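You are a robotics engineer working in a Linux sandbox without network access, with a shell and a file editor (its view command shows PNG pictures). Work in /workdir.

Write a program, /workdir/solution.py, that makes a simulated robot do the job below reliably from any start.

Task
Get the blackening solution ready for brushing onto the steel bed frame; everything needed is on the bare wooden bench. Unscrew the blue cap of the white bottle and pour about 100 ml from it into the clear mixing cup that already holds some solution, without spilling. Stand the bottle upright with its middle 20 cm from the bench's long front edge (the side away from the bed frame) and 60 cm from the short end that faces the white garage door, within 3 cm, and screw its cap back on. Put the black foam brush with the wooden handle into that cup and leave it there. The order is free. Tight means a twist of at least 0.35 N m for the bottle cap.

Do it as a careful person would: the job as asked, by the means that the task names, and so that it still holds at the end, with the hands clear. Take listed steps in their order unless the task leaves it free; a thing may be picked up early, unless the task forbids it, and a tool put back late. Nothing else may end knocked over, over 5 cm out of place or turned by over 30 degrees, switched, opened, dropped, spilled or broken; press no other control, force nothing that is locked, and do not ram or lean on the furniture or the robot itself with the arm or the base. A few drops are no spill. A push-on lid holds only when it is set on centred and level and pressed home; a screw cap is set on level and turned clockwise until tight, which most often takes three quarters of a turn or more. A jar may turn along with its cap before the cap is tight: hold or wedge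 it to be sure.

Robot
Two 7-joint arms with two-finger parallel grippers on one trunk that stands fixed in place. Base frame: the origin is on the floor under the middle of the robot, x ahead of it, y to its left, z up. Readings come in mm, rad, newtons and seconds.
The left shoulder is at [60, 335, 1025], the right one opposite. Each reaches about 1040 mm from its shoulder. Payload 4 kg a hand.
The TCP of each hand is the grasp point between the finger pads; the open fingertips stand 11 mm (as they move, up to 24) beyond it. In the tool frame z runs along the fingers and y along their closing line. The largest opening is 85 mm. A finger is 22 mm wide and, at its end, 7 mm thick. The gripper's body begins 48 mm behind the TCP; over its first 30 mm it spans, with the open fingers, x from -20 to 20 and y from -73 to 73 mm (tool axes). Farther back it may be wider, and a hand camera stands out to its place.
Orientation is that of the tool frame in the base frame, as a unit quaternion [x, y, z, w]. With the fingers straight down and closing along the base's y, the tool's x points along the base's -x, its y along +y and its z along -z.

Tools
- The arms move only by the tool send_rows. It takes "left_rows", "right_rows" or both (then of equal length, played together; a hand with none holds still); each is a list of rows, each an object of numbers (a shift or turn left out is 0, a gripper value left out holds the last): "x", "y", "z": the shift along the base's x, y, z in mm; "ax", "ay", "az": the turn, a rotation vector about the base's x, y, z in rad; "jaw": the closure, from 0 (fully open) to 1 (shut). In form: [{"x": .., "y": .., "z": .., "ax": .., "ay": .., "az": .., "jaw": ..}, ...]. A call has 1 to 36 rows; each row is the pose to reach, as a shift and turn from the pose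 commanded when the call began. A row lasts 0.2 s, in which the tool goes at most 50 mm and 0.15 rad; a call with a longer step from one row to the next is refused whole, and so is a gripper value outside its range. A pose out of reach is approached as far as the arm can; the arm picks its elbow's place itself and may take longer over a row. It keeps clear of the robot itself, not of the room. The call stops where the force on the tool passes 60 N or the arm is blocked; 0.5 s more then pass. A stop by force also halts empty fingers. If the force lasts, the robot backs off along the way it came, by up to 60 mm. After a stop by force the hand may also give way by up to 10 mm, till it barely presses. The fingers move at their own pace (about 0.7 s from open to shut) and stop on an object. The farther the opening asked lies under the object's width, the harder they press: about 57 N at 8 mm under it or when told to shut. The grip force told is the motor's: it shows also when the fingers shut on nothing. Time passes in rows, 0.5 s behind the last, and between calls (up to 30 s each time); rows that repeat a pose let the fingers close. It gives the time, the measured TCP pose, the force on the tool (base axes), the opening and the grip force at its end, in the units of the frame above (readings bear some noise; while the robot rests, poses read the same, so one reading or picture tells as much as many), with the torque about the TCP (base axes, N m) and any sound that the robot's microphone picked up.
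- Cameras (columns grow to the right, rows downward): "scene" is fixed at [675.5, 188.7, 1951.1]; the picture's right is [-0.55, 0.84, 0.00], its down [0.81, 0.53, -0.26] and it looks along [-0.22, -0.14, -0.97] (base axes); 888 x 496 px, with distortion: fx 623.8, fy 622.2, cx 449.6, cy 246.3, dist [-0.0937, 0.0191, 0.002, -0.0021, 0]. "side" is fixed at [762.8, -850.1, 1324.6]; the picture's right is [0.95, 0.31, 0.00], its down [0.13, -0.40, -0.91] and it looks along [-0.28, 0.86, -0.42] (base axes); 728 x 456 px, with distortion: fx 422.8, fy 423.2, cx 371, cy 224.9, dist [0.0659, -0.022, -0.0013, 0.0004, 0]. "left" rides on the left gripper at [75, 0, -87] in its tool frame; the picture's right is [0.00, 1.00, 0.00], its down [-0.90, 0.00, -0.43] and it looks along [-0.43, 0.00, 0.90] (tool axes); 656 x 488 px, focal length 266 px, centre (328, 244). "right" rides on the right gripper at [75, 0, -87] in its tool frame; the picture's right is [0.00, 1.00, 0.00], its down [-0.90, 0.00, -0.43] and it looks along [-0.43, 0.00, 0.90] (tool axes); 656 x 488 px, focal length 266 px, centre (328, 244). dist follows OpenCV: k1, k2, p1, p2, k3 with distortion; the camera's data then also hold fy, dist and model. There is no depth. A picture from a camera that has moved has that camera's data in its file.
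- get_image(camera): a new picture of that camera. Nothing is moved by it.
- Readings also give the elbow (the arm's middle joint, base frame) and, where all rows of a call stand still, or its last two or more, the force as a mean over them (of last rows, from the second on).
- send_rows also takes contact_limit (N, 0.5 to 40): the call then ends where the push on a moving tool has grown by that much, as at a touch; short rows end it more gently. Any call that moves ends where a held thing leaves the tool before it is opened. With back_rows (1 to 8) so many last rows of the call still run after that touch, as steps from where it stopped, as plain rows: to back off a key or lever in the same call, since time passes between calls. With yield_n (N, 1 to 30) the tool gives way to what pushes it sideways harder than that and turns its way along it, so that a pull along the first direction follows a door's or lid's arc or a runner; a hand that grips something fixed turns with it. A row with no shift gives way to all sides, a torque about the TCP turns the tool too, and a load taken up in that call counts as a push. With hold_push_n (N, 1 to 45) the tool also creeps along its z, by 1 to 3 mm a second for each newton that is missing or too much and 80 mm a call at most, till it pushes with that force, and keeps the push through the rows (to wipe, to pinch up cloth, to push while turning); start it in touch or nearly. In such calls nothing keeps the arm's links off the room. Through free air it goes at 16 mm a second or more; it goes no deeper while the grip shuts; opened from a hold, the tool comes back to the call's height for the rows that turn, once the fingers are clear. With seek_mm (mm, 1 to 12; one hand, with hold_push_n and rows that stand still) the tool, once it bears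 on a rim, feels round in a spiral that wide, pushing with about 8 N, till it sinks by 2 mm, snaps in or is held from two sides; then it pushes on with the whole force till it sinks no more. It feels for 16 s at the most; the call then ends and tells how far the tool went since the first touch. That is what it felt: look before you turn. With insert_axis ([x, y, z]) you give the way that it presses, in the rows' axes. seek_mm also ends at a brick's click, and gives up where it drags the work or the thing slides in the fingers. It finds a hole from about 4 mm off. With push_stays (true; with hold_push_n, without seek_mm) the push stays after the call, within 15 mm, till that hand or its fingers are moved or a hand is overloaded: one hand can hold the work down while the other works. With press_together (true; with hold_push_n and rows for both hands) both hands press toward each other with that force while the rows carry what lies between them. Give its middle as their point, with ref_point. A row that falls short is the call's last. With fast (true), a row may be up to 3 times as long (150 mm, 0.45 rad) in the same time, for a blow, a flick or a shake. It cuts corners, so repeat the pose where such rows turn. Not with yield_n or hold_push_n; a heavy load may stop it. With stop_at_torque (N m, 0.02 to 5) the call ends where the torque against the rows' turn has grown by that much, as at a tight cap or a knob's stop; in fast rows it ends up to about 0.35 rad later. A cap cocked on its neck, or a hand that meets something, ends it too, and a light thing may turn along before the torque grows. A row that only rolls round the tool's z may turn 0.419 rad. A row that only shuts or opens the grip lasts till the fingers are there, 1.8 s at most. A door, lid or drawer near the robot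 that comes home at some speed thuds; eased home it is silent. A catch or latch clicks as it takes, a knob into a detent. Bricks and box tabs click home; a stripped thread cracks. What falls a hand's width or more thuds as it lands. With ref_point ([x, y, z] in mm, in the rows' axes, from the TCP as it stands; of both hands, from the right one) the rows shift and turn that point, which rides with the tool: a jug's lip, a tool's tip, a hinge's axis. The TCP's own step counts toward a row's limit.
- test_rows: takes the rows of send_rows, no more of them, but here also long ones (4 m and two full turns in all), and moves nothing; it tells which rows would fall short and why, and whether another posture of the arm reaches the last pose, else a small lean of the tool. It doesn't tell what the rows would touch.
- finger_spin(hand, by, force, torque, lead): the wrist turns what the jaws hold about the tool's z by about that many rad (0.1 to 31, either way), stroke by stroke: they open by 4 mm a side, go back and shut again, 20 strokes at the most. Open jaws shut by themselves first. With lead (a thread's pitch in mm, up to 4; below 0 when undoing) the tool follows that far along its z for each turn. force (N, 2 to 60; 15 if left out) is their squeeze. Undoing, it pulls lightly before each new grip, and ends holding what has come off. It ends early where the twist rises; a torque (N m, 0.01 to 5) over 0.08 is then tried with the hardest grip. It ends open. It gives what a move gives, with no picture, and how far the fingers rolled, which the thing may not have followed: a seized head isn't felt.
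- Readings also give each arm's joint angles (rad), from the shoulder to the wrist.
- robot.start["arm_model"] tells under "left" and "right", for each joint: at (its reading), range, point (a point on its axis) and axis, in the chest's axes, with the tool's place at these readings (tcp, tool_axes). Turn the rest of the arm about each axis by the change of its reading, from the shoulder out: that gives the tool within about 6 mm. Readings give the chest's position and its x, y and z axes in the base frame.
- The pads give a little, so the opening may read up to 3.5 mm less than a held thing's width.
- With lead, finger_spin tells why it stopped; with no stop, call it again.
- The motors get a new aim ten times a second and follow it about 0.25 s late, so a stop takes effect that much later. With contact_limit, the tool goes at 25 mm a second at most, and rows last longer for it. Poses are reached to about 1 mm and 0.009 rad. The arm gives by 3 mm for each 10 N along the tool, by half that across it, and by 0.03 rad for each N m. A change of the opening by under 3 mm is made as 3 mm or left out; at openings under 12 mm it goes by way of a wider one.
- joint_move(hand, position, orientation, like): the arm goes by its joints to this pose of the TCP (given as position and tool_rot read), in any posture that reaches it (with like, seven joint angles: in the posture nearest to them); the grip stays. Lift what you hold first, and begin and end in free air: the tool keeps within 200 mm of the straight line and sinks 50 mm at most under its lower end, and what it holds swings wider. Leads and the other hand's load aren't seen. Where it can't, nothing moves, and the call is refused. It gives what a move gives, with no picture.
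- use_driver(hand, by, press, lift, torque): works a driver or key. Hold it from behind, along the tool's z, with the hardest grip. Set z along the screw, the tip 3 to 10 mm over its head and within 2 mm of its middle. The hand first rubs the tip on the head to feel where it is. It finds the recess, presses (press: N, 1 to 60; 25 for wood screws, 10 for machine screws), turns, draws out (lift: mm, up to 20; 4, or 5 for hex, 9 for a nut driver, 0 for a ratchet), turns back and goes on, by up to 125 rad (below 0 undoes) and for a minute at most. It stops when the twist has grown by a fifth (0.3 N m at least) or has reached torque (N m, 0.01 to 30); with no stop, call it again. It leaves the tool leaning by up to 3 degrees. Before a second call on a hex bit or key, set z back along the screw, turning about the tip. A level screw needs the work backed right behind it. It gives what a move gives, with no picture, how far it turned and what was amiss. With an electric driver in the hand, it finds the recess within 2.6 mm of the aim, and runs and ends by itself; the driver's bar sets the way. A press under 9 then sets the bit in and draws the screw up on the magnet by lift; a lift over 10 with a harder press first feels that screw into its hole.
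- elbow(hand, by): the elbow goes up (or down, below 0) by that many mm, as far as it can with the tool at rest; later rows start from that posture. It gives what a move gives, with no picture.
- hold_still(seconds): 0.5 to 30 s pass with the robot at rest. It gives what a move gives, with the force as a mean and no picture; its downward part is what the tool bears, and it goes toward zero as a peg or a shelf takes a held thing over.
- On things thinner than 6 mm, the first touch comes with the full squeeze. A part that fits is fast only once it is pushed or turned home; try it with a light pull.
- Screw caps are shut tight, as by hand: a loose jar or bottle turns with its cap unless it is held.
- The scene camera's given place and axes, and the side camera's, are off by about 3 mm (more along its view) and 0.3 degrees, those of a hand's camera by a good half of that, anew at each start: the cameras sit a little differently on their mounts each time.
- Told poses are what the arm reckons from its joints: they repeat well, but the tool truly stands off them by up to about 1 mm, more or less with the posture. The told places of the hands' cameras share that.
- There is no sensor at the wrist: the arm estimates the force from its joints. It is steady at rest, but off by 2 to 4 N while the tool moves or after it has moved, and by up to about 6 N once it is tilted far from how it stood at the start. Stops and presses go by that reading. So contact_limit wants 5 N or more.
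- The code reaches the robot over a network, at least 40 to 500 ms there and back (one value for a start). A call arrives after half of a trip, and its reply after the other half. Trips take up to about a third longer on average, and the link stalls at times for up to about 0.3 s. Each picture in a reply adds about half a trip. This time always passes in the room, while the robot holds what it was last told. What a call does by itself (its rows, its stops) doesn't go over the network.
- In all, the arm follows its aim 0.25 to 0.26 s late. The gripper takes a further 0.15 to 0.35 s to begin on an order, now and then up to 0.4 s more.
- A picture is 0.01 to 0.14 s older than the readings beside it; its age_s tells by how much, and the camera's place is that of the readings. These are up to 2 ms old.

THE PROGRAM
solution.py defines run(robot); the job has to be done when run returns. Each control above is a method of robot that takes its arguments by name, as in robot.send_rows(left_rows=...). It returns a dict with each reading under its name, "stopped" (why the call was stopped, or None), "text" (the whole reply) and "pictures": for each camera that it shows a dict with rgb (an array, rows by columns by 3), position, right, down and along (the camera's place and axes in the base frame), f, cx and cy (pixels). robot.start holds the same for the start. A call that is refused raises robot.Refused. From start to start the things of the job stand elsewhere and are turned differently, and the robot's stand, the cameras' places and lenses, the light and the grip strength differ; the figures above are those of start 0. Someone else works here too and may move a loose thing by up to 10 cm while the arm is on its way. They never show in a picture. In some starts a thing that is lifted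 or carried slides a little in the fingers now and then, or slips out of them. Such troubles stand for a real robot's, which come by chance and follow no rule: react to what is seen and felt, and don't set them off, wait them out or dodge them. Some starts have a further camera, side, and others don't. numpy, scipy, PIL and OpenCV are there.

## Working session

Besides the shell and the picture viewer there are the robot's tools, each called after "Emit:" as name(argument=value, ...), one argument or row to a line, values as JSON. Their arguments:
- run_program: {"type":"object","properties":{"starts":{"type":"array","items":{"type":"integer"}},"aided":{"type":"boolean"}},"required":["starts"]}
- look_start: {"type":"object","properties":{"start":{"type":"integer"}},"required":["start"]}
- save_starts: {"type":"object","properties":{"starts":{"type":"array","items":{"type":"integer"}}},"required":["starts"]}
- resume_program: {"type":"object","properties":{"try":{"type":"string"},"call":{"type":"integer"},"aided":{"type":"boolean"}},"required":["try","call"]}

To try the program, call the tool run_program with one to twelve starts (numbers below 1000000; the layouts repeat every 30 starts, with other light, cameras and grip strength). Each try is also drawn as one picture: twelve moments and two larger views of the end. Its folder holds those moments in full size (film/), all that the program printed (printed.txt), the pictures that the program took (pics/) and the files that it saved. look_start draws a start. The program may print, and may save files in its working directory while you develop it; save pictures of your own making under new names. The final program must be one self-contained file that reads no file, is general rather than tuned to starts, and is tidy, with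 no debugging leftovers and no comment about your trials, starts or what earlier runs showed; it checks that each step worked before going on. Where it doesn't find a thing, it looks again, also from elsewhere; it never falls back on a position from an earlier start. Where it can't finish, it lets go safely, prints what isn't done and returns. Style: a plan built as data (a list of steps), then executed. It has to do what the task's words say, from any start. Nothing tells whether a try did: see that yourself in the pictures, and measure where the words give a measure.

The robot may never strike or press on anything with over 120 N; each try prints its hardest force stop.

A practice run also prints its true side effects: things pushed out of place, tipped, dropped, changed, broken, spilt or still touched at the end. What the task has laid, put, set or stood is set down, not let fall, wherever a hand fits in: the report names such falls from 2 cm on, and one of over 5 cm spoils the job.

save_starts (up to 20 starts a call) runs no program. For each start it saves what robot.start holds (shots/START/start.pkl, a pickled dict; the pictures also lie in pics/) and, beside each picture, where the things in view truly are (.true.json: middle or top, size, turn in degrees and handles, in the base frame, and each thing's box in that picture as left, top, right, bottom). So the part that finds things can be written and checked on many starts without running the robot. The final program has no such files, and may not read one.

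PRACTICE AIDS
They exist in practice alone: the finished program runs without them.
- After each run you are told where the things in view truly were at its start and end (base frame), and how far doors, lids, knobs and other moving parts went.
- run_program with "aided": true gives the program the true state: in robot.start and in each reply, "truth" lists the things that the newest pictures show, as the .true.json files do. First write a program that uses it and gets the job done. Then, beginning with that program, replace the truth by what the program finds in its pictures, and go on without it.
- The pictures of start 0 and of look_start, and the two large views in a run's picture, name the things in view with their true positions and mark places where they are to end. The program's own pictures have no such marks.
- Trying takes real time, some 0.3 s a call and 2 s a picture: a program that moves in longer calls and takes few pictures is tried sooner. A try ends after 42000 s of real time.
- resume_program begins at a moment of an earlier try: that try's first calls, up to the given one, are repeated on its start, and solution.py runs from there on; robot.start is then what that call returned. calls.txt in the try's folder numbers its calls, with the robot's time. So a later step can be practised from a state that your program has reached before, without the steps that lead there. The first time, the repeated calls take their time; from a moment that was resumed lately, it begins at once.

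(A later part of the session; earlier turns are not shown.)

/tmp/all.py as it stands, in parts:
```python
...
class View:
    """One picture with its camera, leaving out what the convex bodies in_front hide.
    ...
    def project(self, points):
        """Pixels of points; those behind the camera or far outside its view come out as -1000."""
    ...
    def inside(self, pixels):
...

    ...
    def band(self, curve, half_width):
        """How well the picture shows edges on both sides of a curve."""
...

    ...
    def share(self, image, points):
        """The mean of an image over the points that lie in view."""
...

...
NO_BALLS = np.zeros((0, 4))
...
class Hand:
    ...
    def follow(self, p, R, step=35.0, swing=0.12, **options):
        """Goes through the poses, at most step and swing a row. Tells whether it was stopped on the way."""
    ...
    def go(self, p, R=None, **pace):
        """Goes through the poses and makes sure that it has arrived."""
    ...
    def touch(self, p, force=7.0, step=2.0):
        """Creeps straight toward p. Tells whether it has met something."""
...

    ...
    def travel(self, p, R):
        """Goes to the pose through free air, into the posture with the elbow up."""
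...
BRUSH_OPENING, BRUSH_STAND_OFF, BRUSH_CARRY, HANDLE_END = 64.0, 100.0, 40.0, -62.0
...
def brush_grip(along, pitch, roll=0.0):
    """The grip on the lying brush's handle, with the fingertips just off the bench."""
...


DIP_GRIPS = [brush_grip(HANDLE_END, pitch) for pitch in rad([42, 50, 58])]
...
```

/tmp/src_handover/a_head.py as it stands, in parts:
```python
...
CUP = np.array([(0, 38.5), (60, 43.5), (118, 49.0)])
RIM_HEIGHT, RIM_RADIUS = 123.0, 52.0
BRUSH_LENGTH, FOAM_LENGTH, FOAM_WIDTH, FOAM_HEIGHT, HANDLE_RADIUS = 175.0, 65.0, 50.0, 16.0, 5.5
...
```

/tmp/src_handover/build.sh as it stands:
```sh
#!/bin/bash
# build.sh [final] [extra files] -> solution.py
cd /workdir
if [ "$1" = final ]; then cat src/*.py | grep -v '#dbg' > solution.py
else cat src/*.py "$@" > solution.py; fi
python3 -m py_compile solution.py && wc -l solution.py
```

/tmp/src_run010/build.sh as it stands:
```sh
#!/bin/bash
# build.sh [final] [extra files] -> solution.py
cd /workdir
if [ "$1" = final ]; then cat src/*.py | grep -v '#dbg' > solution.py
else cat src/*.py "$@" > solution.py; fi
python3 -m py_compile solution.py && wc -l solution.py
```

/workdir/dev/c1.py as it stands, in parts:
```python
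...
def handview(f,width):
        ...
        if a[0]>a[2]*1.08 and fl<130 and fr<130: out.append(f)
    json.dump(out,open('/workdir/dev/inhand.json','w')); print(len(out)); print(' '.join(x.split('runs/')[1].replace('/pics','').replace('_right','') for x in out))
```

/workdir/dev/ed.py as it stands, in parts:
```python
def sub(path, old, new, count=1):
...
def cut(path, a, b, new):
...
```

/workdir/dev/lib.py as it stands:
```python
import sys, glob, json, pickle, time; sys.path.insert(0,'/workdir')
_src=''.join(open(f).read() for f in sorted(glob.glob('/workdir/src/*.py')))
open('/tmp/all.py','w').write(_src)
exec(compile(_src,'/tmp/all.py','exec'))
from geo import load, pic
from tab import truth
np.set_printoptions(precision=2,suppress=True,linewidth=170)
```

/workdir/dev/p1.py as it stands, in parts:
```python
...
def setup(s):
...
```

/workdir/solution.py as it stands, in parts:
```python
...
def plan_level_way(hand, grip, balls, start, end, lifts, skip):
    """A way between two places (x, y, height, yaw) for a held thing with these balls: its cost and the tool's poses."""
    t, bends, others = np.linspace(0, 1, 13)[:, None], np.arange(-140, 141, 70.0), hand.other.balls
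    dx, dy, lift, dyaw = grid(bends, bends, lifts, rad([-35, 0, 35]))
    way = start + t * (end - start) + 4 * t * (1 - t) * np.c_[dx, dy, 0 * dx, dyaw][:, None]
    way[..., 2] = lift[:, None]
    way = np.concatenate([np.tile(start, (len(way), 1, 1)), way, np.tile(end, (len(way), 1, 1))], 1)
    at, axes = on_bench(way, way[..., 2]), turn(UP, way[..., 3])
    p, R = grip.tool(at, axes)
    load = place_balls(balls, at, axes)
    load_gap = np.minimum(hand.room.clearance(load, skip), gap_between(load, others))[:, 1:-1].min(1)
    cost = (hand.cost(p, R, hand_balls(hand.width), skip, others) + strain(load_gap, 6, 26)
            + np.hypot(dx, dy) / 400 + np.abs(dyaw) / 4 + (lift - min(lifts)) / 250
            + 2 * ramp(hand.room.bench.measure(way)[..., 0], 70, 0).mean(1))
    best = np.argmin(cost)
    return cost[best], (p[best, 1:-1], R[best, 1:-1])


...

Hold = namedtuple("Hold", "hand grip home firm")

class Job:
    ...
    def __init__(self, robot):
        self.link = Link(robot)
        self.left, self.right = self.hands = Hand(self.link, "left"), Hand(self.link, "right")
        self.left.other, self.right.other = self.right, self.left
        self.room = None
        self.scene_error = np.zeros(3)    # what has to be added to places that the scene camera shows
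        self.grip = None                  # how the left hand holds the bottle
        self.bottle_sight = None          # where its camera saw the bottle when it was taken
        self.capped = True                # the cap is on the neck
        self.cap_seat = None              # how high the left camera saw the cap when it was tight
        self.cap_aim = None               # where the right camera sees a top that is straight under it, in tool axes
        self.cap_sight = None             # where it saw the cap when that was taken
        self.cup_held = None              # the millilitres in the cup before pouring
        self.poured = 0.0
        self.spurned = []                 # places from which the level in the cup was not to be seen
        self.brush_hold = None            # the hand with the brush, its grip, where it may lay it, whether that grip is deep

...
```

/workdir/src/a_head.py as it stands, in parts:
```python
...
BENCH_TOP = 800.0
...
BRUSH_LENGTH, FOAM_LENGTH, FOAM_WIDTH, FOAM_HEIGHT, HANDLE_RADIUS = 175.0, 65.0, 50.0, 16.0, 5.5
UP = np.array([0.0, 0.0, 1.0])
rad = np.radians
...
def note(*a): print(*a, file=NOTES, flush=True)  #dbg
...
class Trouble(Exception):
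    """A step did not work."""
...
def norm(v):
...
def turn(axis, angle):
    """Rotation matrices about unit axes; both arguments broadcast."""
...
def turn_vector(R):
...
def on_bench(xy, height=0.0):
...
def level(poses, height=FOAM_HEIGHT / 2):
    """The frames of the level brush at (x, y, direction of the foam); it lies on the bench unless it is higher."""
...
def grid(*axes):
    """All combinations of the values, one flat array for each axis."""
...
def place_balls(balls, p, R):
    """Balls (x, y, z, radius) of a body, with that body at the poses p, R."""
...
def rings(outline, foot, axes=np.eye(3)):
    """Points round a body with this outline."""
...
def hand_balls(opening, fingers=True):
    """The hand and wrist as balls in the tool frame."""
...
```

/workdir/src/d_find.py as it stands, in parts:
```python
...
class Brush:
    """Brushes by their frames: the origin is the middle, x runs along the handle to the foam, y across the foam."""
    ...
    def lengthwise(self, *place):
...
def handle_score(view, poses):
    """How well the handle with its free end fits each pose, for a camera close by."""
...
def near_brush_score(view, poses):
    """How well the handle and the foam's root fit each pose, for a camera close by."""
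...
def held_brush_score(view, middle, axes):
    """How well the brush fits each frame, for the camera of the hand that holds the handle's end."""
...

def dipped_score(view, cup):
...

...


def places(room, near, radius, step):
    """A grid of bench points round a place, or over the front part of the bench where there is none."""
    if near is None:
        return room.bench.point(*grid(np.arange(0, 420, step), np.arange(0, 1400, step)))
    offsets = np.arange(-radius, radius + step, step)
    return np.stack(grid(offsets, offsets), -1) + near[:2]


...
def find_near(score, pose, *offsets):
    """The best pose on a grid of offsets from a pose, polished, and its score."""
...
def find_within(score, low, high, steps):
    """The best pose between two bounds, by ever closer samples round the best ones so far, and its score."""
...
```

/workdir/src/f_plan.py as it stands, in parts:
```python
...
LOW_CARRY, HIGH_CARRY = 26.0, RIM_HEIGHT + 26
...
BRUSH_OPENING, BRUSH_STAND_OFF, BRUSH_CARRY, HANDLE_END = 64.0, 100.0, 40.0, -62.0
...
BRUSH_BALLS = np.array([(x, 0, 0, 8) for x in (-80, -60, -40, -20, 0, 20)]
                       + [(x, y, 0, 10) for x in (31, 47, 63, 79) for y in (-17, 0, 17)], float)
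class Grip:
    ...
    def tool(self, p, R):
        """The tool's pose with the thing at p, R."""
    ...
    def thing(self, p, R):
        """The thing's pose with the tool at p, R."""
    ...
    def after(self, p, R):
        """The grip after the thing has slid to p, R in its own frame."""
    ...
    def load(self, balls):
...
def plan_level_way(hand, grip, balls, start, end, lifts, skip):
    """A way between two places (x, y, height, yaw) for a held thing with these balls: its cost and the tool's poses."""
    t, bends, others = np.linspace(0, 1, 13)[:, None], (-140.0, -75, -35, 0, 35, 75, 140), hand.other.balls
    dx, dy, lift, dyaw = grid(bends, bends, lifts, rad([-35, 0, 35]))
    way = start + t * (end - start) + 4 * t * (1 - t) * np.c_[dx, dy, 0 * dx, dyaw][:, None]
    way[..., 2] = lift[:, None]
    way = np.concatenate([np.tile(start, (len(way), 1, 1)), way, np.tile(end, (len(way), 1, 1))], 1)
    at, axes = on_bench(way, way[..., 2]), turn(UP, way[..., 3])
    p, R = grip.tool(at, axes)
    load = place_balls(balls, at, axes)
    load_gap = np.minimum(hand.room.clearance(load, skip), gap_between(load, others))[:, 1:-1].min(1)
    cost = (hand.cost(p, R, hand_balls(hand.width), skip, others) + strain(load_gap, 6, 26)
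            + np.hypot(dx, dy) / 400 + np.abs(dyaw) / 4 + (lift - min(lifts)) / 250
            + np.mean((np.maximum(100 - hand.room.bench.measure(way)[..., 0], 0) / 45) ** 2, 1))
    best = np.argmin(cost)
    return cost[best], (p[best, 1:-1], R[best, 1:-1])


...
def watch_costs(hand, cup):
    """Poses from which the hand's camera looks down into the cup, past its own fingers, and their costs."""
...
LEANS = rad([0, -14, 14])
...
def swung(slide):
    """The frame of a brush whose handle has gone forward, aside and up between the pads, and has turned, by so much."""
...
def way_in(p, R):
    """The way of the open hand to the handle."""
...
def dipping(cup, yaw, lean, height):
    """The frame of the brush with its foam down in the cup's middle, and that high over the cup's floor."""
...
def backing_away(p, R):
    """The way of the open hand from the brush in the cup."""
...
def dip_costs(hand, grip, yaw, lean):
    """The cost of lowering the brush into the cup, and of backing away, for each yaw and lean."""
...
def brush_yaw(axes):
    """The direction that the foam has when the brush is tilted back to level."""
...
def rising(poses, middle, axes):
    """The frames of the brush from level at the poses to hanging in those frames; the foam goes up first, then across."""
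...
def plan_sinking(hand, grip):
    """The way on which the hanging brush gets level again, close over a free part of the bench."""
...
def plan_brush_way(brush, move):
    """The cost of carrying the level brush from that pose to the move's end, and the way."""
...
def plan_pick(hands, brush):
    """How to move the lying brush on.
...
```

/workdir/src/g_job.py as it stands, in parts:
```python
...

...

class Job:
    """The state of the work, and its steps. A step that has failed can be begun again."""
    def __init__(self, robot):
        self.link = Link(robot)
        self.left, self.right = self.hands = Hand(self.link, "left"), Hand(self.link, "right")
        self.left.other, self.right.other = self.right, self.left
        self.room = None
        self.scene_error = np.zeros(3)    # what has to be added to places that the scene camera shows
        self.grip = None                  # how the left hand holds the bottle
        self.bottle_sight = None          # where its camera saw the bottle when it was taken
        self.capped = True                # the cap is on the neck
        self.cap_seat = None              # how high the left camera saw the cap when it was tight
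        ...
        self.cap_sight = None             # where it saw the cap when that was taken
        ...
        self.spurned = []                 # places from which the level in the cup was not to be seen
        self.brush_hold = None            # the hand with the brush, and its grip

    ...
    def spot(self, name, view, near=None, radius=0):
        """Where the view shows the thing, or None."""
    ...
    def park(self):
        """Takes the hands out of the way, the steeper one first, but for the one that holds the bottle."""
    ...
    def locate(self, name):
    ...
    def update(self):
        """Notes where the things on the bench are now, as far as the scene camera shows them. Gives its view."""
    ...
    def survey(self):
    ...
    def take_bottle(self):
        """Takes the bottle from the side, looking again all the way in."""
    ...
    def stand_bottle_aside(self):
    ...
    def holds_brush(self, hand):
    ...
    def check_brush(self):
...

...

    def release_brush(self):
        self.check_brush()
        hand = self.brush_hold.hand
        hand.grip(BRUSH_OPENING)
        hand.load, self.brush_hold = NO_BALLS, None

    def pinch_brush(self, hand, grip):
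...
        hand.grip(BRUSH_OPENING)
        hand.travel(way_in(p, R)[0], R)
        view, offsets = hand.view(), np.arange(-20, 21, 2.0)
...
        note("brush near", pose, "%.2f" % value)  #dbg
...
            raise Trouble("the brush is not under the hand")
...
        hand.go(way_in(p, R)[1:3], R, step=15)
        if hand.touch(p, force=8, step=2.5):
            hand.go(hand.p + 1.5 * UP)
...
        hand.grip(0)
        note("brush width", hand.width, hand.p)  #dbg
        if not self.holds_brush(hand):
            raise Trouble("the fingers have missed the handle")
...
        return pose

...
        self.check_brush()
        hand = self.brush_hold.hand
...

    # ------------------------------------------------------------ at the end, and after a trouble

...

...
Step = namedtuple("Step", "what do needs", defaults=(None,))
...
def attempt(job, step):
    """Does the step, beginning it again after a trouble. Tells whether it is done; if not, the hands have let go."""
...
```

View /workdir/pics/z.png

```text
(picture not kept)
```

```bash
cd /workdir/dev && cat > /tmp/e2.py <<'E'
import sys; sys.path.insert(0,'/workdir/dev')
from ed import *
sub('f_plan.py','np.arange(-140, 141, 70.0), hand.other.balls','(-140.0, -75, -35, 0, 35, 75, 140), hand.other.balls')
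sub('g_job.py','Hold = namedtuple("Hold", "hand grip home firm")','Hold = namedtuple("Hold", "hand grip")')
sub('g_job.py','# the hand with the brush, its grip, where it may lay it, whether that grip is deep','# the hand with the brush, and its grip')
cut('g_job.py','    def pinch_brush(self','    # ------------------------------------------------------------ at the end','''    def hold_brush(self, hand, grip):
        hand.load, self.brush_hold, self.room.brush = grip.load(BRUSH_BALLS), Hold(hand, grip), None

    def release_brush(self):
        self.check_brush()
        hand = self.brush_hold.hand
        hand.grip(BRUSH_OPENING)
        hand.load, self.brush_hold = NO_BALLS, None

    def pinch_brush(self, hand, grip):
        """Closes the fingertips on the handle of the lying brush. Gives the pose in which that lay."""
        p, R = grip.tool(*level(self.room.brush))
        hand.grip(BRUSH_OPENING)
        hand.travel(way_in(p, R)[0], R)
        view, offsets = hand.view(), np.arange(-20, 21, 2.0)
        pose, value = find_near(lambda b: near_brush_score(view, b), self.room.brush, offsets, offsets, offsets[::2] / 130)
        note("brush near", pose, "%.2f" % value)  #dbg
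        if value < 0.38:
            raise Trouble("the brush is not under the hand")
        self.room.brush, (p, R) = pose, grip.tool(*level(pose))
        hand.go(way_in(p, R)[1:3], R, step=15)
        if hand.touch(p, force=8, step=2.5):
            hand.go(hand.p + 1.5 * UP)
        view, offsets = hand.view(), np.arange(-8, 9, 2.0)
        value = find_near(lambda b: np.maximum(near_brush_score(view, b), handle_score(view, b)), pose, offsets, offsets, (-0.03, 0, 0.03))[1]
        note("between the fingers %.2f" % value, hand.p - p)  #dbg
        if value < 0.0:
            hand.go(way_in(p, R)[0], step=20)
            raise Trouble("the brush is not between the fingers")
        hand.grip(0)
        note("brush width", hand.width, hand.p)  #dbg
        if not self.holds_brush(hand):
            raise Trouble("the fingers have missed the handle")
        self.hold_brush(hand, grip)
        return pose

    def see_brush(self, grip):
        """Notes how the brush sits between the fingers now, after being taken with that grip."""
        self.check_brush()
        hand = self.brush_hold.hand
        view, (origin, frame) = hand.view(), grip.thing(hand.p, hand.R)

        def fit(slide):
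            middle, axes = swung(slide)
            return held_brush_score(view, origin + middle @ frame.T, frame @ axes)

        slide, value = find_within(fit, (-25, -3, -5, -0.5), (22, 3, 8, 0.5), (3, 1, 1.5, 0.04))
        note("brush in hand", slide, "%.2f" % value)  #dbg
        if value < 0.3:
            raise Trouble("the brush is not to be seen in the hand")
        self.hold_brush(hand, grip.after(*swung(slide)))
        return self.brush_hold.grip

    def lay_brush(self):
        """Lays the brush on the bench if a hand has it."""
        if self.brush_hold is not None:
            hand, grip = self.brush_hold
            if grip.thing(hand.p, hand.R)[0][2] > BENCH_TOP + BRUSH_CARRY + 35:
                hand.go(*plan_sinking(hand, grip), step=30)
            balls = place_balls(hand_balls(2 * HANDLE_RADIUS), hand.p, hand.R)
            low = hand.p - (np.min(balls[:, 2] - balls[:, 3]) - BENCH_TOP) * UP
            hand.go(low + 12 * UP, step=15)
            hand.touch(low, force=8, step=4)
            self.release_brush()
            middle, axes = grip.thing(hand.p, hand.R)
            note("brush laid", middle)  #dbg
            self.room.brush = np.append(middle[:2], brush_yaw(axes))
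            hand.go(way_in(hand.p, hand.R)[0], step=20)

    def check_cup(self):
        """Makes sure that the scene camera shows the cup nowhere else, and no bare wood in its place."""
        cup, view = self.room.cup, self.update()
        note("bare at cup %.2f" % view.share(view.wood, rings([(20, 15), (20, 28)], on_bench(cup))))  #dbg
        if self.room.cup is not cup or view.share(view.wood, rings([(20, 15), (20, 28)], on_bench(cup))) > 0.5:
            raise Trouble("the cup has been moved")

    def bring_brush(self):
        """Brings the brush, close over the bench, to the side of the cup. Gives the last move."""
        room = self.room
        for _ in range(4):
            self.lay_brush()
            self.park()
            self.update()
            try:
                move = plan_pick(self.hands, self.locate("brush"))
            except NoWay:
                if room.bottle is not None and norm(room.bottle - room.brush[:2]) < BRUSH_LENGTH:
                    self.take_bottle()
                    self.stand_bottle_aside()
                raise
            pose = self.pinch_brush(move.hand, move.grip)
            self.check_cup()
            cost, way = plan_brush_way(pose + (0, 0, 0), move)
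            if not np.isfinite(cost):
                raise Trouble("the way for the brush is not free")
            move.hand.go(way[0][0], way[1][0], step=15)
            move.hand.go(way[0][1:], way[1][1:], step=30)
            if move.dip is not None:
                return move
        raise Trouble("the brush has not got to the cup")

    def aim_brush(self, move):
        """The brush's grip as it is now, and the yaw and lean nearest to the planned ones that will do with it."""
        grip = self.see_brush(move.grip)
        spin, lean = grid(rad([0, -15, 15]), LEANS)
        costs = dip_costs(move.hand, grip, move.dip[0] + spin, lean) + np.abs(spin) + np.abs(lean - move.dip[1])
        best = np.argmin(costs)
        if not np.isfinite(costs[best]):
            raise Trouble("this grip won't get the brush into the cup")
        return grip, (move.dip[0] + spin[best], lean[best])

    def lower_brush(self, move):
        """Tilts the brush up beside the cup, lowers it in and lets go."""
        hand, cup = move.hand, self.room.cup
        self.check_cup()
        grip, dip = self.aim_brush(move)
        hand.go(*grip.tool(*rising(move.end, *dipping(cup, *dip, HIGH_CARRY))), step=30)
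        for height in (70, 0):
            grip, dip = self.aim_brush(move)
            hanging = grip.thing(hand.p, hand.R)[0] + (BRUSH_LENGTH - FOAM_LENGTH) / 2 * grip.thing(hand.p, hand.R)[1][:, 0]
            self.check_cup()
            p, R = grip.tool(*dipping(cup, *dip, HIGH_CARRY if height else 70))
            note("re-centre", p - hand.p, turn_vector(R @ hand.R.T))  #dbg
            hand.go(p, R, step=15)
            p = grip.tool(*dipping(cup, *dip, height))[0]
            met = hand.touch(p, force=7, step=5)
            note("lowered", met, hand.p - p, hand.width)  #dbg
            self.check_brush()
            if met and hand.p[2] > p[2] + 35 * (not height):
                hand.go(*grip.tool(*dipping(cup, *dip, HIGH_CARRY)), step=20)
                raise Trouble("the brush has met something on its way into the cup")
        hand.view()  #dbg
        self.release_brush()
        self.room.dipped = True
        hand.go(backing_away(hand.p, hand.R), step=15)
        hand.view()  #dbg

    def brush_in_cup(self):
        """Whether the bench shows no brush, and a hand's camera shows its handle in the cup."""
        room = self.room
        room.dipped = True
        self.park()
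        if self.spot("brush", self.update()) is None:
            for hand in self.hands:
                p, R = watch_costs(hand, room.cup)[:2]
                if len(p):
                    hand.travel(p[0], R[0])
                    view = hand.view()
                    hand.park()
                    cup = self.spot("cup", view, room.cup, 30)
                    note("in cup %.2f" % (-1 if cup is None else dipped_score(view, cup)))  #dbg
            return True
        room.dipped = False
        return False

    def dip_brush(self):
        self.lay_brush()
        self.locate("cup")
        if not self.brush_in_cup():
            self.lower_brush(self.bring_brush())
            if not self.brush_in_cup():
                raise Trouble("the brush is not in the cup")

''')
cut('d_find.py','def dipped_score','def places(','''def dipped_score(view, cup):
    """How well the picture shows the brush's handle in the cup, however it leans."""
    def fit(poses):
        axes = turn(np.c_[poses[:, 2:], np.zeros(len(poses))], 1.0) @ turn((0, 1, 0), np.pi / 2)
        brush = Brush(on_bench(cup + poses[:, :2], CUP_FLOOR) - Brush.TIP * axes[..., 0], axes)
        return view.band(brush.lengthwise(np.linspace(4 - brush.TIP, brush.ROOT - 20, 20)), HANDLE_RADIUS)

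    return find_within(fit, (-28, -28, -0.45, -0.45), (28, 28, 0.45, 0.45), (3, 3, 0.03, 0.03))[1]


''')
E
python3 /tmp/e2.py; sed -i 's/HANDLE_END, CUP_FLOOR = 64.0, 100.0, 40.0, -62.0, 4.0/HANDLE_END = 64.0, 100.0, 40.0, -62.0/' ../src/f_plan.py; sed -i 's/^RIM_HEIGHT, RIM_RADIUS = 123.0, 52.0/CUP_FLOOR, RIM_HEIGHT, RIM_RADIUS = 4.0, 123.0, 52.0/' ../src/a_head.py; grep -n "CUP_FLOOR" ../src/*.py; python3 p8.py 23 2 0
```

```text
../src/a_head.py:24:CUP_FLOOR, RIM_HEIGHT, RIM_RADIUS = 4.0, 123.0, 52.0
../src/d_find.py:251:        brush = Brush(on_bench(cup + poses[:, :2], CUP_FLOOR) - Brush.TIP * axes[..., 0], axes)
../src/f_plan.py:293:    return on_bench(cup, CUP_FLOOR + FOAM_LENGTH / 2 + height) - (BRUSH_LENGTH - FOAM_LENGTH) / 2 * R[..., 0], R
23 
     brush plan 4.43 left along 3 pitch 110 rolled 1 by [ 79.63 283.77   0.35] to [120. 250.] yaw -83 RELAY 0.7(0,50,4.4) 0.3(0,0,0.9) 
     brush plan 2.00 left along -66 pitch 58 rolled 0 by [-61.85 -42.55  -0.35] to [ 58.13 292.52] yaw -103 spin -40 lean 0 0.5(0,0,4.0) 0.5(110,0,1.5) t3
 2 
     brush plan 5.38 right along -62 pitch 90 rolled 0 by [-37.     1.16  -1.4 ] to [160. 850.] yaw -19 RELAY 0.3(0,0,1.3) 0.2(0,0,0.7) 
     brush plan 4.29 left along -68 pitch 42 rolled 0 by [-32.05 325.69   0.7 ] to [128.69 524.24] yaw 20 spin 40 lean -14 0.9(0,180,3.6) 0.3(50,0,0.7) t8
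 0 
     brush plan 2.97 right along 0 pitch 90 rolled 0 by [-35.   -51.14   1.05] to [120. 910.] yaw -82 RELAY 0.6(0,0,4.9) 0.2(0,0,0.6) 
     brush plan 2.07 left along -66 pitch 58 rolled 0 by [ 21.62 528.53   2.79] to [140.9  381.44] yaw 77 spin 39 lean 0 0.6(0,110,1.5) 0.3(110,0,1.0) t5
```

```bash
cd /workdir/dev && cat > /tmp/e3.py <<'E'
import sys; sys.path.insert(0,'/workdir/dev')
from ed import *
sub('g_job.py','plan_brush_way(pose + (0, 0, 0), move)','plan_brush_way(pose, move)')
cut('g_job.py','        for height in (70, 0):\n            grip, dip','        hand.view()  #dbg\n        self.release_brush()','''        grip, dip = self.aim_brush(move)
        self.check_cup()
        (over, inside), R = grip.tool(*dipping(cup, *dip, np.array([HIGH_CARRY, 0])))
        note("re-centre", over - hand.p, turn_vector(R @ hand.R.T))  #dbg
        hand.go(over, R, step=15)
        try:
            hand.touch(inside, force=7, step=5)
            note("lowered", hand.p - inside, hand.width)  #dbg
            self.check_brush()
            self.check_cup()
            if hand.p[2] > inside[2] + 35:
                raise Trouble("the brush has met something on its way into the cup")
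        except Trouble:
            hand.follow([over], R, step=20)
            raise
''')
E
python3 /tmp/e3.py; cat > x_brush.py <<'E'


def run(robot):
    job = Job(robot)
    job.survey()
    attempt(job, Step("stand the bottle", Job.place_bottle))
    print("done" if attempt(job, Step("dip the brush", Job.dip_brush)) else "NOT DONE")
    note("t %.0f" % job.link.readings["clock"], "END")
E
cd .. && src/build.sh dev/x_brush.py && cd dev && python3 - <<'E'
from p1 import *
job=setup(0); g=DIP_GRIPS[2]
(a,b),R=g.tool(*dipping(job.room.cup,1.0,0.1,np.array([HIGH_CARRY,0]))); print(a,b,R.shape)
print(rising(np.array([600.,100,1]),*dipping(job.room.cup,np.float64(1.5),np.float64(0.1),HIGH_CARRY))[0].shape)
v=View(job.link.robot.start['pictures']['scene']); t=time.time(); print(dipped_score(v,job.room.cup),time.time()-t)
E
```

```text
2243 solution.py
[ 582.27  366.17 1104.54] [582.27 366.17 955.54] (3, 3)
(11, 3)
0.7355693867994882 0.14451074600219727
```

Emit:
run_program(
  starts=[0,2,7,12,13,25],
)

```text
start 0: the program ran to its end; ended at 219 s after 105 calls; force stops 0; side effects: none; picture: runs/015_start0/film.png
truly, at the start (base frame, mm): blackener bottle middle [602.0, -19.0, 884.0], turned -2.0 degrees; mixing cup middle [563.0, 337.0, 862.0], turned -122.0 degrees; bare bench top top [855.0, -115.0, 800.0], turned -90.0 degrees; foam brush middle [607.0, -312.0, 808.0], turned -143.0 degrees; bottle cap middle [602.0, -19.0, 963.0], turned -2.0 degrees
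truly, at the end (base frame, mm): blackener bottle middle [655.0, -51.0, 884.0], turned -1.0 degrees; mixing cup middle [563.0, 337.0, 862.0], turned -122.0 degrees; bare bench top top [855.0, -115.0, 800.0], turned -90.0 degrees; foam brush middle [571.0, 320.0, 890.0], turned 113.0 degrees
Trying to dip the brush: the fingers have missed the handle.
done

start 2: the program ran to its end; ended at 169 s after 88 calls; force stops 0; side effects: none; picture: runs/015_start2/film.png
truly, at the start (base frame, mm): blackener bottle middle [727.0, -157.0, 884.0], turned -87.0 degrees; mixing cup middle [597.0, 124.0, 862.0], turned -175.0 degrees; bare bench top top [905.0, -115.0, 800.0], turned -90.0 degrees; foam brush middle [704.0, -305.0, 808.0], turned 60.0 degrees; bottle cap middle [727.0, -157.0, 963.0], turned -87.0 degrees
truly, at the end (base frame, mm): blackener bottle middle [704.0, -55.0, 884.0], turned -63.0 degrees; mixing cup middle [597.0, 124.0, 862.0], turned -175.0 degrees; bare bench top top [905.0, -115.0, 800.0], turned -90.0 degrees; foam brush middle [590.0, 107.0, 890.0], turned 74.0 degrees
done

start 7: the program ran to its end; ended at 203 s after 109 calls; force stops 0; side effects: none; picture: runs/015_start7/film.png
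truly, at the start (base frame, mm): blackener bottle middle [585.0, -82.0, 884.0], turned 21.0 degrees; mixing cup middle [554.0, 115.0, 862.0], turned -10.0 degrees; bare bench top top [905.0, -115.0, 800.0], turned -90.0 degrees; foam brush middle [692.0, -272.0, 808.0], turned -133.0 degrees; bottle cap middle [585.0, -82.0, 963.0], turned 21.0 degrees
truly, at the end (base frame, mm): blackener bottle middle [706.0, -46.0, 884.0], turned 31.0 degrees; mixing cup middle [554.0, 115.0, 862.0], turned -10.0 degrees; foam brush middle [572.0, 110.0, 890.0], turned 152.0 degrees
Trying to dip the brush: the right hand did not get there (stopped in row 6 (right hand): the held thing left the tool; the commanded pose is now the measured one).
done

start 12: the program ran to its end; ended at 239 s after 135 calls; force stops 0; side effects: none; picture: runs/015_start12/film.png
truly, at the start (base frame, mm): blackener bottle middle [757.0, 12.0, 884.0], turned 86.0 degrees; mixing cup middle [695.0, 415.0, 862.0], turned -42.0 degrees; bare bench top top [955.0, -115.0, 800.0], turned -90.0 degrees; foam brush middle [683.0, -314.0, 808.0], turned 177.0 degrees; bottle cap middle [757.0, 12.0, 963.0], turned 86.0 degrees
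truly, at the end (base frame, mm): blackener bottle middle [757.0, -50.0, 884.0], turned 86.0 degrees; mixing cup middle [695.0, 415.0, 862.0], turned -42.0 degrees; bare bench top top [955.0, -115.0, 800.0], turned -90.0 degrees; foam brush middle [702.0, 397.0, 890.0], turned 115.0 degrees
Trying to dip the brush: the brush is not in the hand.
Trying to dip the brush: the left hand did not get there (stopped in row 5 (left hand): the held thing left the tool; the commanded pose is now the measured one).
Trying to dip the brush: the left hand did not get there (stopped in row 12 (left hand): the held thing left the tool; the commanded pose is now the measured one).
done

start 13: the program ran to its end; ended at 152 s after 103 calls; force stops 0; side effects: foam brush is still touched; picture: runs/015_start13/film.png
truly, at the start (base frame, mm): blackener bottle middle [657.0, -63.0, 884.0], turned 1.0 degrees; mixing cup middle [609.0, 124.0, 862.0], turned -122.0 degrees; bare bench top top [905.0, -165.0, 800.0], turned -90.0 degrees; foam brush middle [659.0, -397.0, 808.0], turned 39.0 degrees; bottle cap middle [657.0, -63.0, 963.0], turned 1.0 degrees
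truly, at the end (base frame, mm): blackener bottle middle [706.0, -101.0, 884.0], turned -1.0 degrees; mixing cup middle [609.0, 124.0, 862.0], turned -122.0 degrees; bare bench top top [905.0, -165.0, 800.0], turned -90.0 degrees; foam brush middle [355.0, 587.0, 1099.0], turned 104.0 degrees
Trying to dip the brush: the brush is not to be seen in the hand.
Trying to dip the brush: there is no way to lay the brush down.
Trying to dip the brush: there is no way to lay the brush down.
Trying to dip the brush: there is no way to lay the brush down.
Trying to dip the brush: there is no way to lay the brush down.
Trying to dip the brush: there is no way to lay the brush down.
Trying to dip the brush: there is no way to lay the brush down.
Trying to dip the brush: there is no way to lay the brush down.
Letting go: there is no way to lay the brush down.
NOT DONE

start 25: the program ran to its end; ended at 160 s after 86 calls; force stops 0; side effects: none; picture: runs/015_start25/film.png
truly, at the start (base frame, mm): blackener bottle middle [688.0, -25.0, 884.0], turned 178.0 degrees; mixing cup middle [600.0, 321.0, 862.0], turned -172.0 degrees; bare bench top top [905.0, -165.0, 800.0], turned -90.0 degrees; foam brush middle [672.0, -290.0, 808.0], turned 82.0 degrees; bottle cap middle [688.0, -25.0, 963.0], turned 178.0 degrees
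truly, at the end (base frame, mm): blackener bottle middle [703.0, -102.0, 884.0], turned 179.0 degrees; mixing cup middle [600.0, 321.0, 862.0], turned -172.0 degrees; bare bench top top [905.0, -165.0, 800.0], turned -90.0 degrees; foam brush middle [604.0, 303.0, 890.0], turned 102.0 degrees
truly, parts that move: degreaser spray trigger turns from 0 (shut) to 20 (open) degrees: -0 at the start, -0 to -0 on the way, -0 at the end
done
```

```bash
cd /workdir/runs; for s in 13 0 12; do echo == $s; sed -n '/dip the brush/,$p' 015_start$s/notes.txt | grep -v " far \| travel " | cut -c1-200 | head -70; done
```

```text
== 13
t 51 ===== dip the brush
brush plan 5.61 right along 0 pitch 90 rolled 0 by [ 9.08 45.1  -1.75] to [160. 850.] yaw -60 RELAY
brush near [ 654.95 -398.67    0.68] 0.70
between the fingers 0.52 [ 0.65 -0.33  0.55]
brush width 9.9 [ 655.7 -399.   827. ]
bare at cup 0.22
brush laid [ 663.72 -349.47  809.45]
brush plan 4.71 left along -66 pitch 58 rolled 0 by [-75.89 330.65   1.75] to [ 83.92 519.  ] yaw 39 spin 39 lean -14
brush near [ 665.36 -351.94   -1.05] 0.87
between the fingers 0.82 [ 0.81 -0.57 -0.3 ]
brush width 9.9 [ 632.9 -294.5  828.3]
bare at cup 0.25
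bare at cup 0.22
brush in hand [-0.19 -1.69 11.92  0.13] 0.59
brush in hand [-17.83  -2.57  10.17   0.01] 0.04
TROUBLE the brush is not to be seen in the hand
t 123 ===== dip the brush
TROUBLE there is no way to lay the brush down
t 123 ===== dip the brush
TROUBLE there is no way to lay the brush down
t 147 ===== dip the brush
TROUBLE there is no way to lay the brush down
t 147 ===== dip the brush
TROUBLE there is no way to lay the brush down
t 147 ===== dip the brush
TROUBLE there is no way to lay the brush down
t 147 ===== dip the brush
TROUBLE there is no way to lay the brush down
t 147 ===== dip the brush
TROUBLE there is no way to lay the brush down
t 147 END
== 0
t 57 ===== dip the brush
brush plan 2.97 right along 0 pitch 90 rolled 0 by [-34.85 -51.02   1.05] to [120. 910.] yaw -83 RELAY
brush near [ 605.46 -308.81    3.8 ] 0.67
between the fingers 0.06 [ 0.34 -0.59  6.65]
brush width 0.0 [ 605.7 -309.2  833.3]
TROUBLE the fingers have missed the handle
t 95 ===== dip the brush
MOVED brush [ 605.46 -308.81    3.8 ] [ 659.1  -347.07    3.71]
brush plan 3.10 right along 0 pitch 90 rolled 0 by [-85.31 105.53   1.4 ] to [120. 790.] yaw -67 RELAY
brush near [ 656.74 -345.51    3.72] 0.69
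between the fingers 0.57 [-0.34 -0.19 -0.35]
brush width 10.0 [ 656.6 -345.7  826.5]
bare at cup 0.00
brush laid [ 574.61 -242.05  810.45]
brush plan 1.89 left along -66 pitch 58 rolled 0 by [ 13.72 410.89   2.44] to [134.07 379.6 ] yaw 72 spin 39 lean 0
brush near [ 578.61 -243.77   -1.17] 0.75
between the fingers 0.78 [0.38 0.07 0.5 ]
brush width 10.0 [ 553.2 -182.1  829.3]
bare at cup 0.00
bare at cup 0.00
brush in hand [ 0.84  0.3  12.72  0.13] 0.54
brush in hand [ 2.73  1.73 11.78  0.26] 0.64
bare at cup 0.00
re-centre [1.6  0.42 1.71] [0.12 0.05 0.  ]
lowered [ 0.2  -0.72  0.59] 10.0
bare at cup 0.00
t 206 cup close [561.67 340.32] 0.77
in cup 0.81
t 219 cup close [561.43 334.85] 0.79
in cup 0.80
t 219 END
== 12
t 53 ===== dip the brush
brush plan 4.03 right along 0 pitch 90 rolled 1 by [32.95 12.51  2.09] to [160. 850.] yaw -62 RELAY
brush near [ 678.67 -314.26    3.09] 0.92
between the fingers 0.82 [0.13 0.06 0.85]
brush width 10.1 [ 678.8 -314.2  827.2]
bare at cup 0.00
TROUBLE the brush is not in the hand
t 87 ===== dip the brush
brush plan 3.05 left along -67 pitch 49 rolled 0 by [-98.29 559.75   2.44] to [ 65.87 304.96] yaw 78 spin 40 lean 0
brush near [ 720.53 -319.59    5.19] 0.75
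between the fingers 0.74 [-0.01 -0.37  0.49]
brush width 10.1 [ 689.3 -260.1  828.2]
bare at cup 0.00
left stopped: stopped in row 5 (left hand): the held thing left the tool; the commanded pose is now the measured one [ 613.4 -187.6  859.9] [-0.7 -1.6 -0.4]
left short [ 613.4 -187.6  859.9] [609.06 176.01 859.61] [ 0.87  0.86  0.19  1.42 -0.46  0.19  0.32] ht_elbow: [106.0, -369.0, 1441.0]
left joints allow a turn about the tool's z of: [4.189, -4.014]
chest position: [-0.0, 0.1, 1024.9]
chest axes: [[1.0, 0.0, 0.0], [0.0, 1.0, 0.0], [0.0, 0.0, 1.0]]
stopped in row 5 (left hand): the held thing left the tool; the commanded pose is now the measured one
TROUBLE the left hand did not get there (stopped in row 5 (left hand): the held thing left the tool; the commanded pose is now the measured one)
t 118 ===== dip the brush
brush plan 2.52 left along -66 pitch 58 rolled 0 by [-55.1  518.12   2.44] to [ 78.72 306.55] yaw 87 spin 39 lean 0
brush near [ 690.26 -278.43    5.35] 0.76
between the fingers 0.76 [ 0.21  1.27 -0.1 ]
brush width 10.1 [ 650.5 -223.9  829.2]
bare at cup 0.00
left stopped: stopped in row 12 (left hand): the held thing left the tool; the commanded pose is now the measured one [630.8 170.9 860.1] [0.5 1.3 0.6]
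left short [630.8 170.9 860.1] [631.89 174.13 860.4 ] [ 0.86  1.16  0.97  0.97 -0.32  1.43 -1.71] .1, -369.0, 1441.1]
left joints allow a turn about the tool's z of: [5.411, -1.571]
chest position: [0.1, 0.1, 1024.9]
chest axes: [[1.0, -0.0001, 0.0], [0.0001, 1.0, -0.0001], [0.0, 0.0001, 1.0]]
stopped in row 12 (left hand): the held thing left the tool; the commanded pose is now the measured one
TROUBLE the left hand did not get there (stopped in row 12 (left hand): the held thing left the tool; the commanded pose is now the measured one)
t 158 ===== dip the brush
brush plan 1.30 left along -66 pitch 58 rolled 0 by [-2.41 60.4   0.  ] to [ 68.17 305.38] yaw 80 spin 39 lean 0
brush near [629.39 178.52   1.37] 0.75
between the fingers 0.62 [0.96 0.08 0.3 ]
brush width 10.1 [617.3 112.8 829. ]
bare at cup 0.00
bare at cup 0.00
brush in hand [ 3.01  0.3  12.03  0.29] 0.59
brush in hand [ 3.13  0.64 11.53  0.28] 0.68
bare at cup 0.00
re-centre [-0.58  0.73 -0.12] [ 0. -0. -0.]
lowered [ 0.68 -0.73  0.92] 10.1
bare at cup 0.00
t 227 cup close [693.78 414.62] 0.78
in cup 0.66
t 239 cup close [691.42 411.03] 0.76
in cup 0.77
t 239 END
```

```bash
cd /workdir/runs && for s in 2 7 25; do echo == $s; sed -n '/dip the brush/,$p' 015_start$s/notes.txt | grep -v " far \| travel " | cut -c1-200 | head -50; done; ls 015_start13/pics/*.png | xargs -n1 basename | tr '\n' ' '
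```

```text
== 2
t 51 ===== dip the brush
brush plan 5.35 right along -62 pitch 90 rolled 0 by [-37.     1.16  -1.4 ] to [160. 850.] yaw -19 RELAY
brush near [ 703.01 -312.28    1.02] 0.78
between the fingers 0.73 [0.12 0.45 0.25]
brush width 9.9 [ 670.9 -364.8  826.7]
bare at cup 0.00
brush laid [ 667.   -303.67  809.67]
brush plan 4.28 left along -68 pitch 42 rolled 0 by [-32.64 325.7    0.7 ] to [128.63 524.1 ] yaw 20 spin 40 lean -14
brush near [ 673.88 -304.31   -0.33] 0.74
between the fingers 0.70 [-0.7  0.4 -0.1]
brush width 9.9 [ 608.5 -281.8  826.5]
bare at cup 0.00
bare at cup 0.00
brush in hand [ 3.47 -0.69 11.92  0.14] 0.58
brush in hand [ 3.21 -0.81 11.77  0.13] 0.58
bare at cup 0.00
re-centre [ 0.5   0.4  -0.57] [-0.  0. -0.]
lowered [-0.2   0.2  -0.33] 9.9
bare at cup 0.00
t 157 cup close [598.42 124.28] 0.84
in cup 0.74
t 169 cup close [599.58 117.41] 0.74
in cup 0.88
t 169 END
== 7
t 54 ===== dip the brush
brush plan 3.29 right along 0 pitch 90 rolled 1 by [-25.84  28.75  -2.44] to [160. 790.] yaw 86 RELAY
brush near [ 692.72 -274.55    3.96] 0.83
between the fingers 0.54 [0.08 0.25 0.35]
brush width 10.0 [ 692.9 -274.3  827. ]
bare at cup 0.00
right stopped: stopped in row 6 (right hand): the held thing left the tool; the commanded pose is now the measured one [ 671.5 -244.   857.5] [-0.7 -1.  -0.3]
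right short [ 671.5 -244.   857.5] [ 666.45 -234.99  858.35] [ 0.33  0.91  0.42  1.09 -0.35  1.21 -1.03] [379.0, -229.0, 1280.0]
right joints allow a turn about the tool's z of: [2.269, -4.712]
chest position: [-0.1, -0.1, 1024.7]
chest axes: [[1.0, 0.0, 0.0], [0.0, 1.0, 0.0001], [0.0, -0.0001, 1.0]]
stopped in row 6 (right hand): the held thing left the tool; the commanded pose is now the measured one
TROUBLE the right hand did not get there (stopped in row 6 (right hand): the held thing left the tool; the commanded pose is now the measured one)
t 84 ===== dip the brush
brush plan 2.64 right along 0 pitch 90 rolled 0 by [-10.28   7.8   -0.7 ] to [160. 790.] yaw 88 RELAY
brush near [ 681.33 -254.      2.26] 0.65
between the fingers 0.45 [0.77 0.1  0.35]
brush width 10.0 [ 682.  -253.9  826.5]
bare at cup 0.00
brush laid [ 666.   -234.5   810.25]
MOVED brush [ 666.   -234.5     1.55] [ 666.62 -220.4     1.56]
brush plan 1.87 right along -66 pitch 58 rolled 0 by [-82.71 119.81   0.35] to [ 77.46 655.6 ] yaw 109 spin 39 lean 0
brush near [ 667.7  -232.24    1.53] 0.83
between the fingers 0.76 [-0.1  -0.31 -0.  ]
brush width 10.0 [ 665.2 -299.3  828.5]
bare at cup 0.00
bare at cup 0.00
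brush in hand [ 3.87  0.36 10.72  0.16] 0.59
brush in hand [5.7  1.54 8.39 0.15] 0.63
bare at cup 0.00
re-centre [-1.11  1.06  1.71] [-0.  0.  0.]
lowered [ 0.51 -0.96  0.09] 10.0
bare at cup 0.00
t 192 cup close [556.43 114.57] 0.91
in cup 0.72
t 203 cup close [553.74 111.48] 0.67
in cup 0.72
t 203 END
== 25
t 52 ===== dip the brush
brush plan 2.43 right along -62 pitch 90 rolled 0 by [-46.01 359.61  -0.35] to [120. 430.] yaw 62 RELAY
brush near [ 672.07 -290.11    1.41] 0.76
between the fingers 0.70 [ 0.26 -0.39 -0.25]
brush width 10.1 [ 662.4 -351.7  826.6]
bare at cup 0.00
brush laid [624.12  67.85 809.53]
brush plan 0.70 left along -66 pitch 58 rolled 0 by [ 4.65 55.56  0.  ] to [124.27 374.07] yaw 62 spin 40 lean 0
brush near [624.32  68.77   1.08] 0.82
between the fingers 0.81 [-0.16  0.29 -0.3 ]
brush width 10.1 [592.8  10.2 828.4]
bare at cup 0.00
bare at cup 0.00
brush in hand [ 2.41 -0.35 10.02  0.14] 0.60
brush in hand [ 2.44 -0.46 12.26  0.22] 0.71
bare at cup 0.00
re-centre [ 0.82 -1.68  0.13] [ 0.08  0.02 -0.  ]
lowered [-0.32  0.08 -0.03] 10.1
bare at cup 0.00
t 150 cup close [601.42 321.41] 0.87
in cup 0.71
t 160 cup close [601.06 321.02] 0.85
in cup 0.84
t 160 END
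000_left.png 000_right.png 000_scene.png 000_side.png 001_scene.png 002_left.png 003_right.png 006_scene.png 012_left.png 014_left.png 016_left.png 019_left.png 020_scene.png 023_left.png 030_left.png 035_scene.png 036_scene.png 037_scene.png 038_scene.png 043_right.png 047_right.png 049_scene.png 059_scene.png 060_scene.png 067_left.png 071_left.png 073_scene.png 076_scene.png 077_left.png 079_left.png 080_left.png 081_right.png 082_scene.png 083_left.png 084_right.png 085_scene.png 086_scene.png 089_scene.png 090_side.png 092_right.png 096_right.png 099_left.png 100_right.png 101_scene.png 102_left.png 103_right.png 104_scene.png 105_left.png 106_right.png 107_scene.png 108_left.png 109_right.png 110_scene.png 111_left.png 112_right.png 113_scene.png 114_left.png 115_right.png 116_scene.png 117_left.png 118_right.png 119_scene.png 
```

```bash
cd /workdir/dev && cat > c3.py <<'E'
# overlay of the in-hand brush model: c3.py pitch files...
from c1 import *
def draw(im,view,m,A,col):
    for a,b in [((22.5,y,z),(87.5,y,z)) for y in(-25,25) for z in(-8,8)]+[((x,-25,z),(x,25,z)) for x in(22.5,87.5) for z in(-8,8)]+[((-87.5,y,0),(22.5,y,0)) for y in(-5.5,5.5)]:
        q=view.project(m+np.array([a,b])@A.T); q=np.round((q+0.5)*2-0.5).astype(int)
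        if q.min()>-1500: cv2.line(im,tuple(q[0]),tuple(q[1]),col,1,cv2.LINE_AA)
if __name__=='__main__':
  out=[]
  for arg in sys.argv[1:]:
    pitch,f=arg.split(':'); f='/workdir/runs/'+f; grip=brush_grip(HANDLE_END,rad(float(pitch)))
    view,p,R=handview(f,10.); o,F=grip.thing(p,R); im=cv2.resize(cv2.imread(f+'.png'),None,fx=2,fy=2,interpolation=cv2.INTER_CUBIC)
    draw(im,view,o,F,(0,255,0))
    out.append(im[:640,400:912])
  while len(out)%3: out.append(out[0]*0)
  cv2.imwrite('/workdir/pics/z.png',np.vstack([np.hstack(out[i:i+3]) for i in range(0,len(out),3)]))
E
ls ../runs/015_start{25,2}/pics/*_left.png | xargs -n1 basename | tr '\n' ' '; python3 c3.py 58:015_start13/pics/077_left 58:015_start13/pics/079_left 58:015_start13/pics/071_left
```

```text
000_left.png 002_left.png 011_left.png 013_left.png 016_left.png 019_left.png 023_left.png 030_left.png 068_left.png 072_left.png 078_left.png 080_left.png 087_left.png 090_left.png 098_left.png 000_left.png 002_left.png 012_left.png 014_left.png 016_left.png 019_left.png 023_left.png 030_left.png 067_left.png 071_left.png 078_left.png 080_left.png 087_left.png 090_left.png 097_left.png 
```

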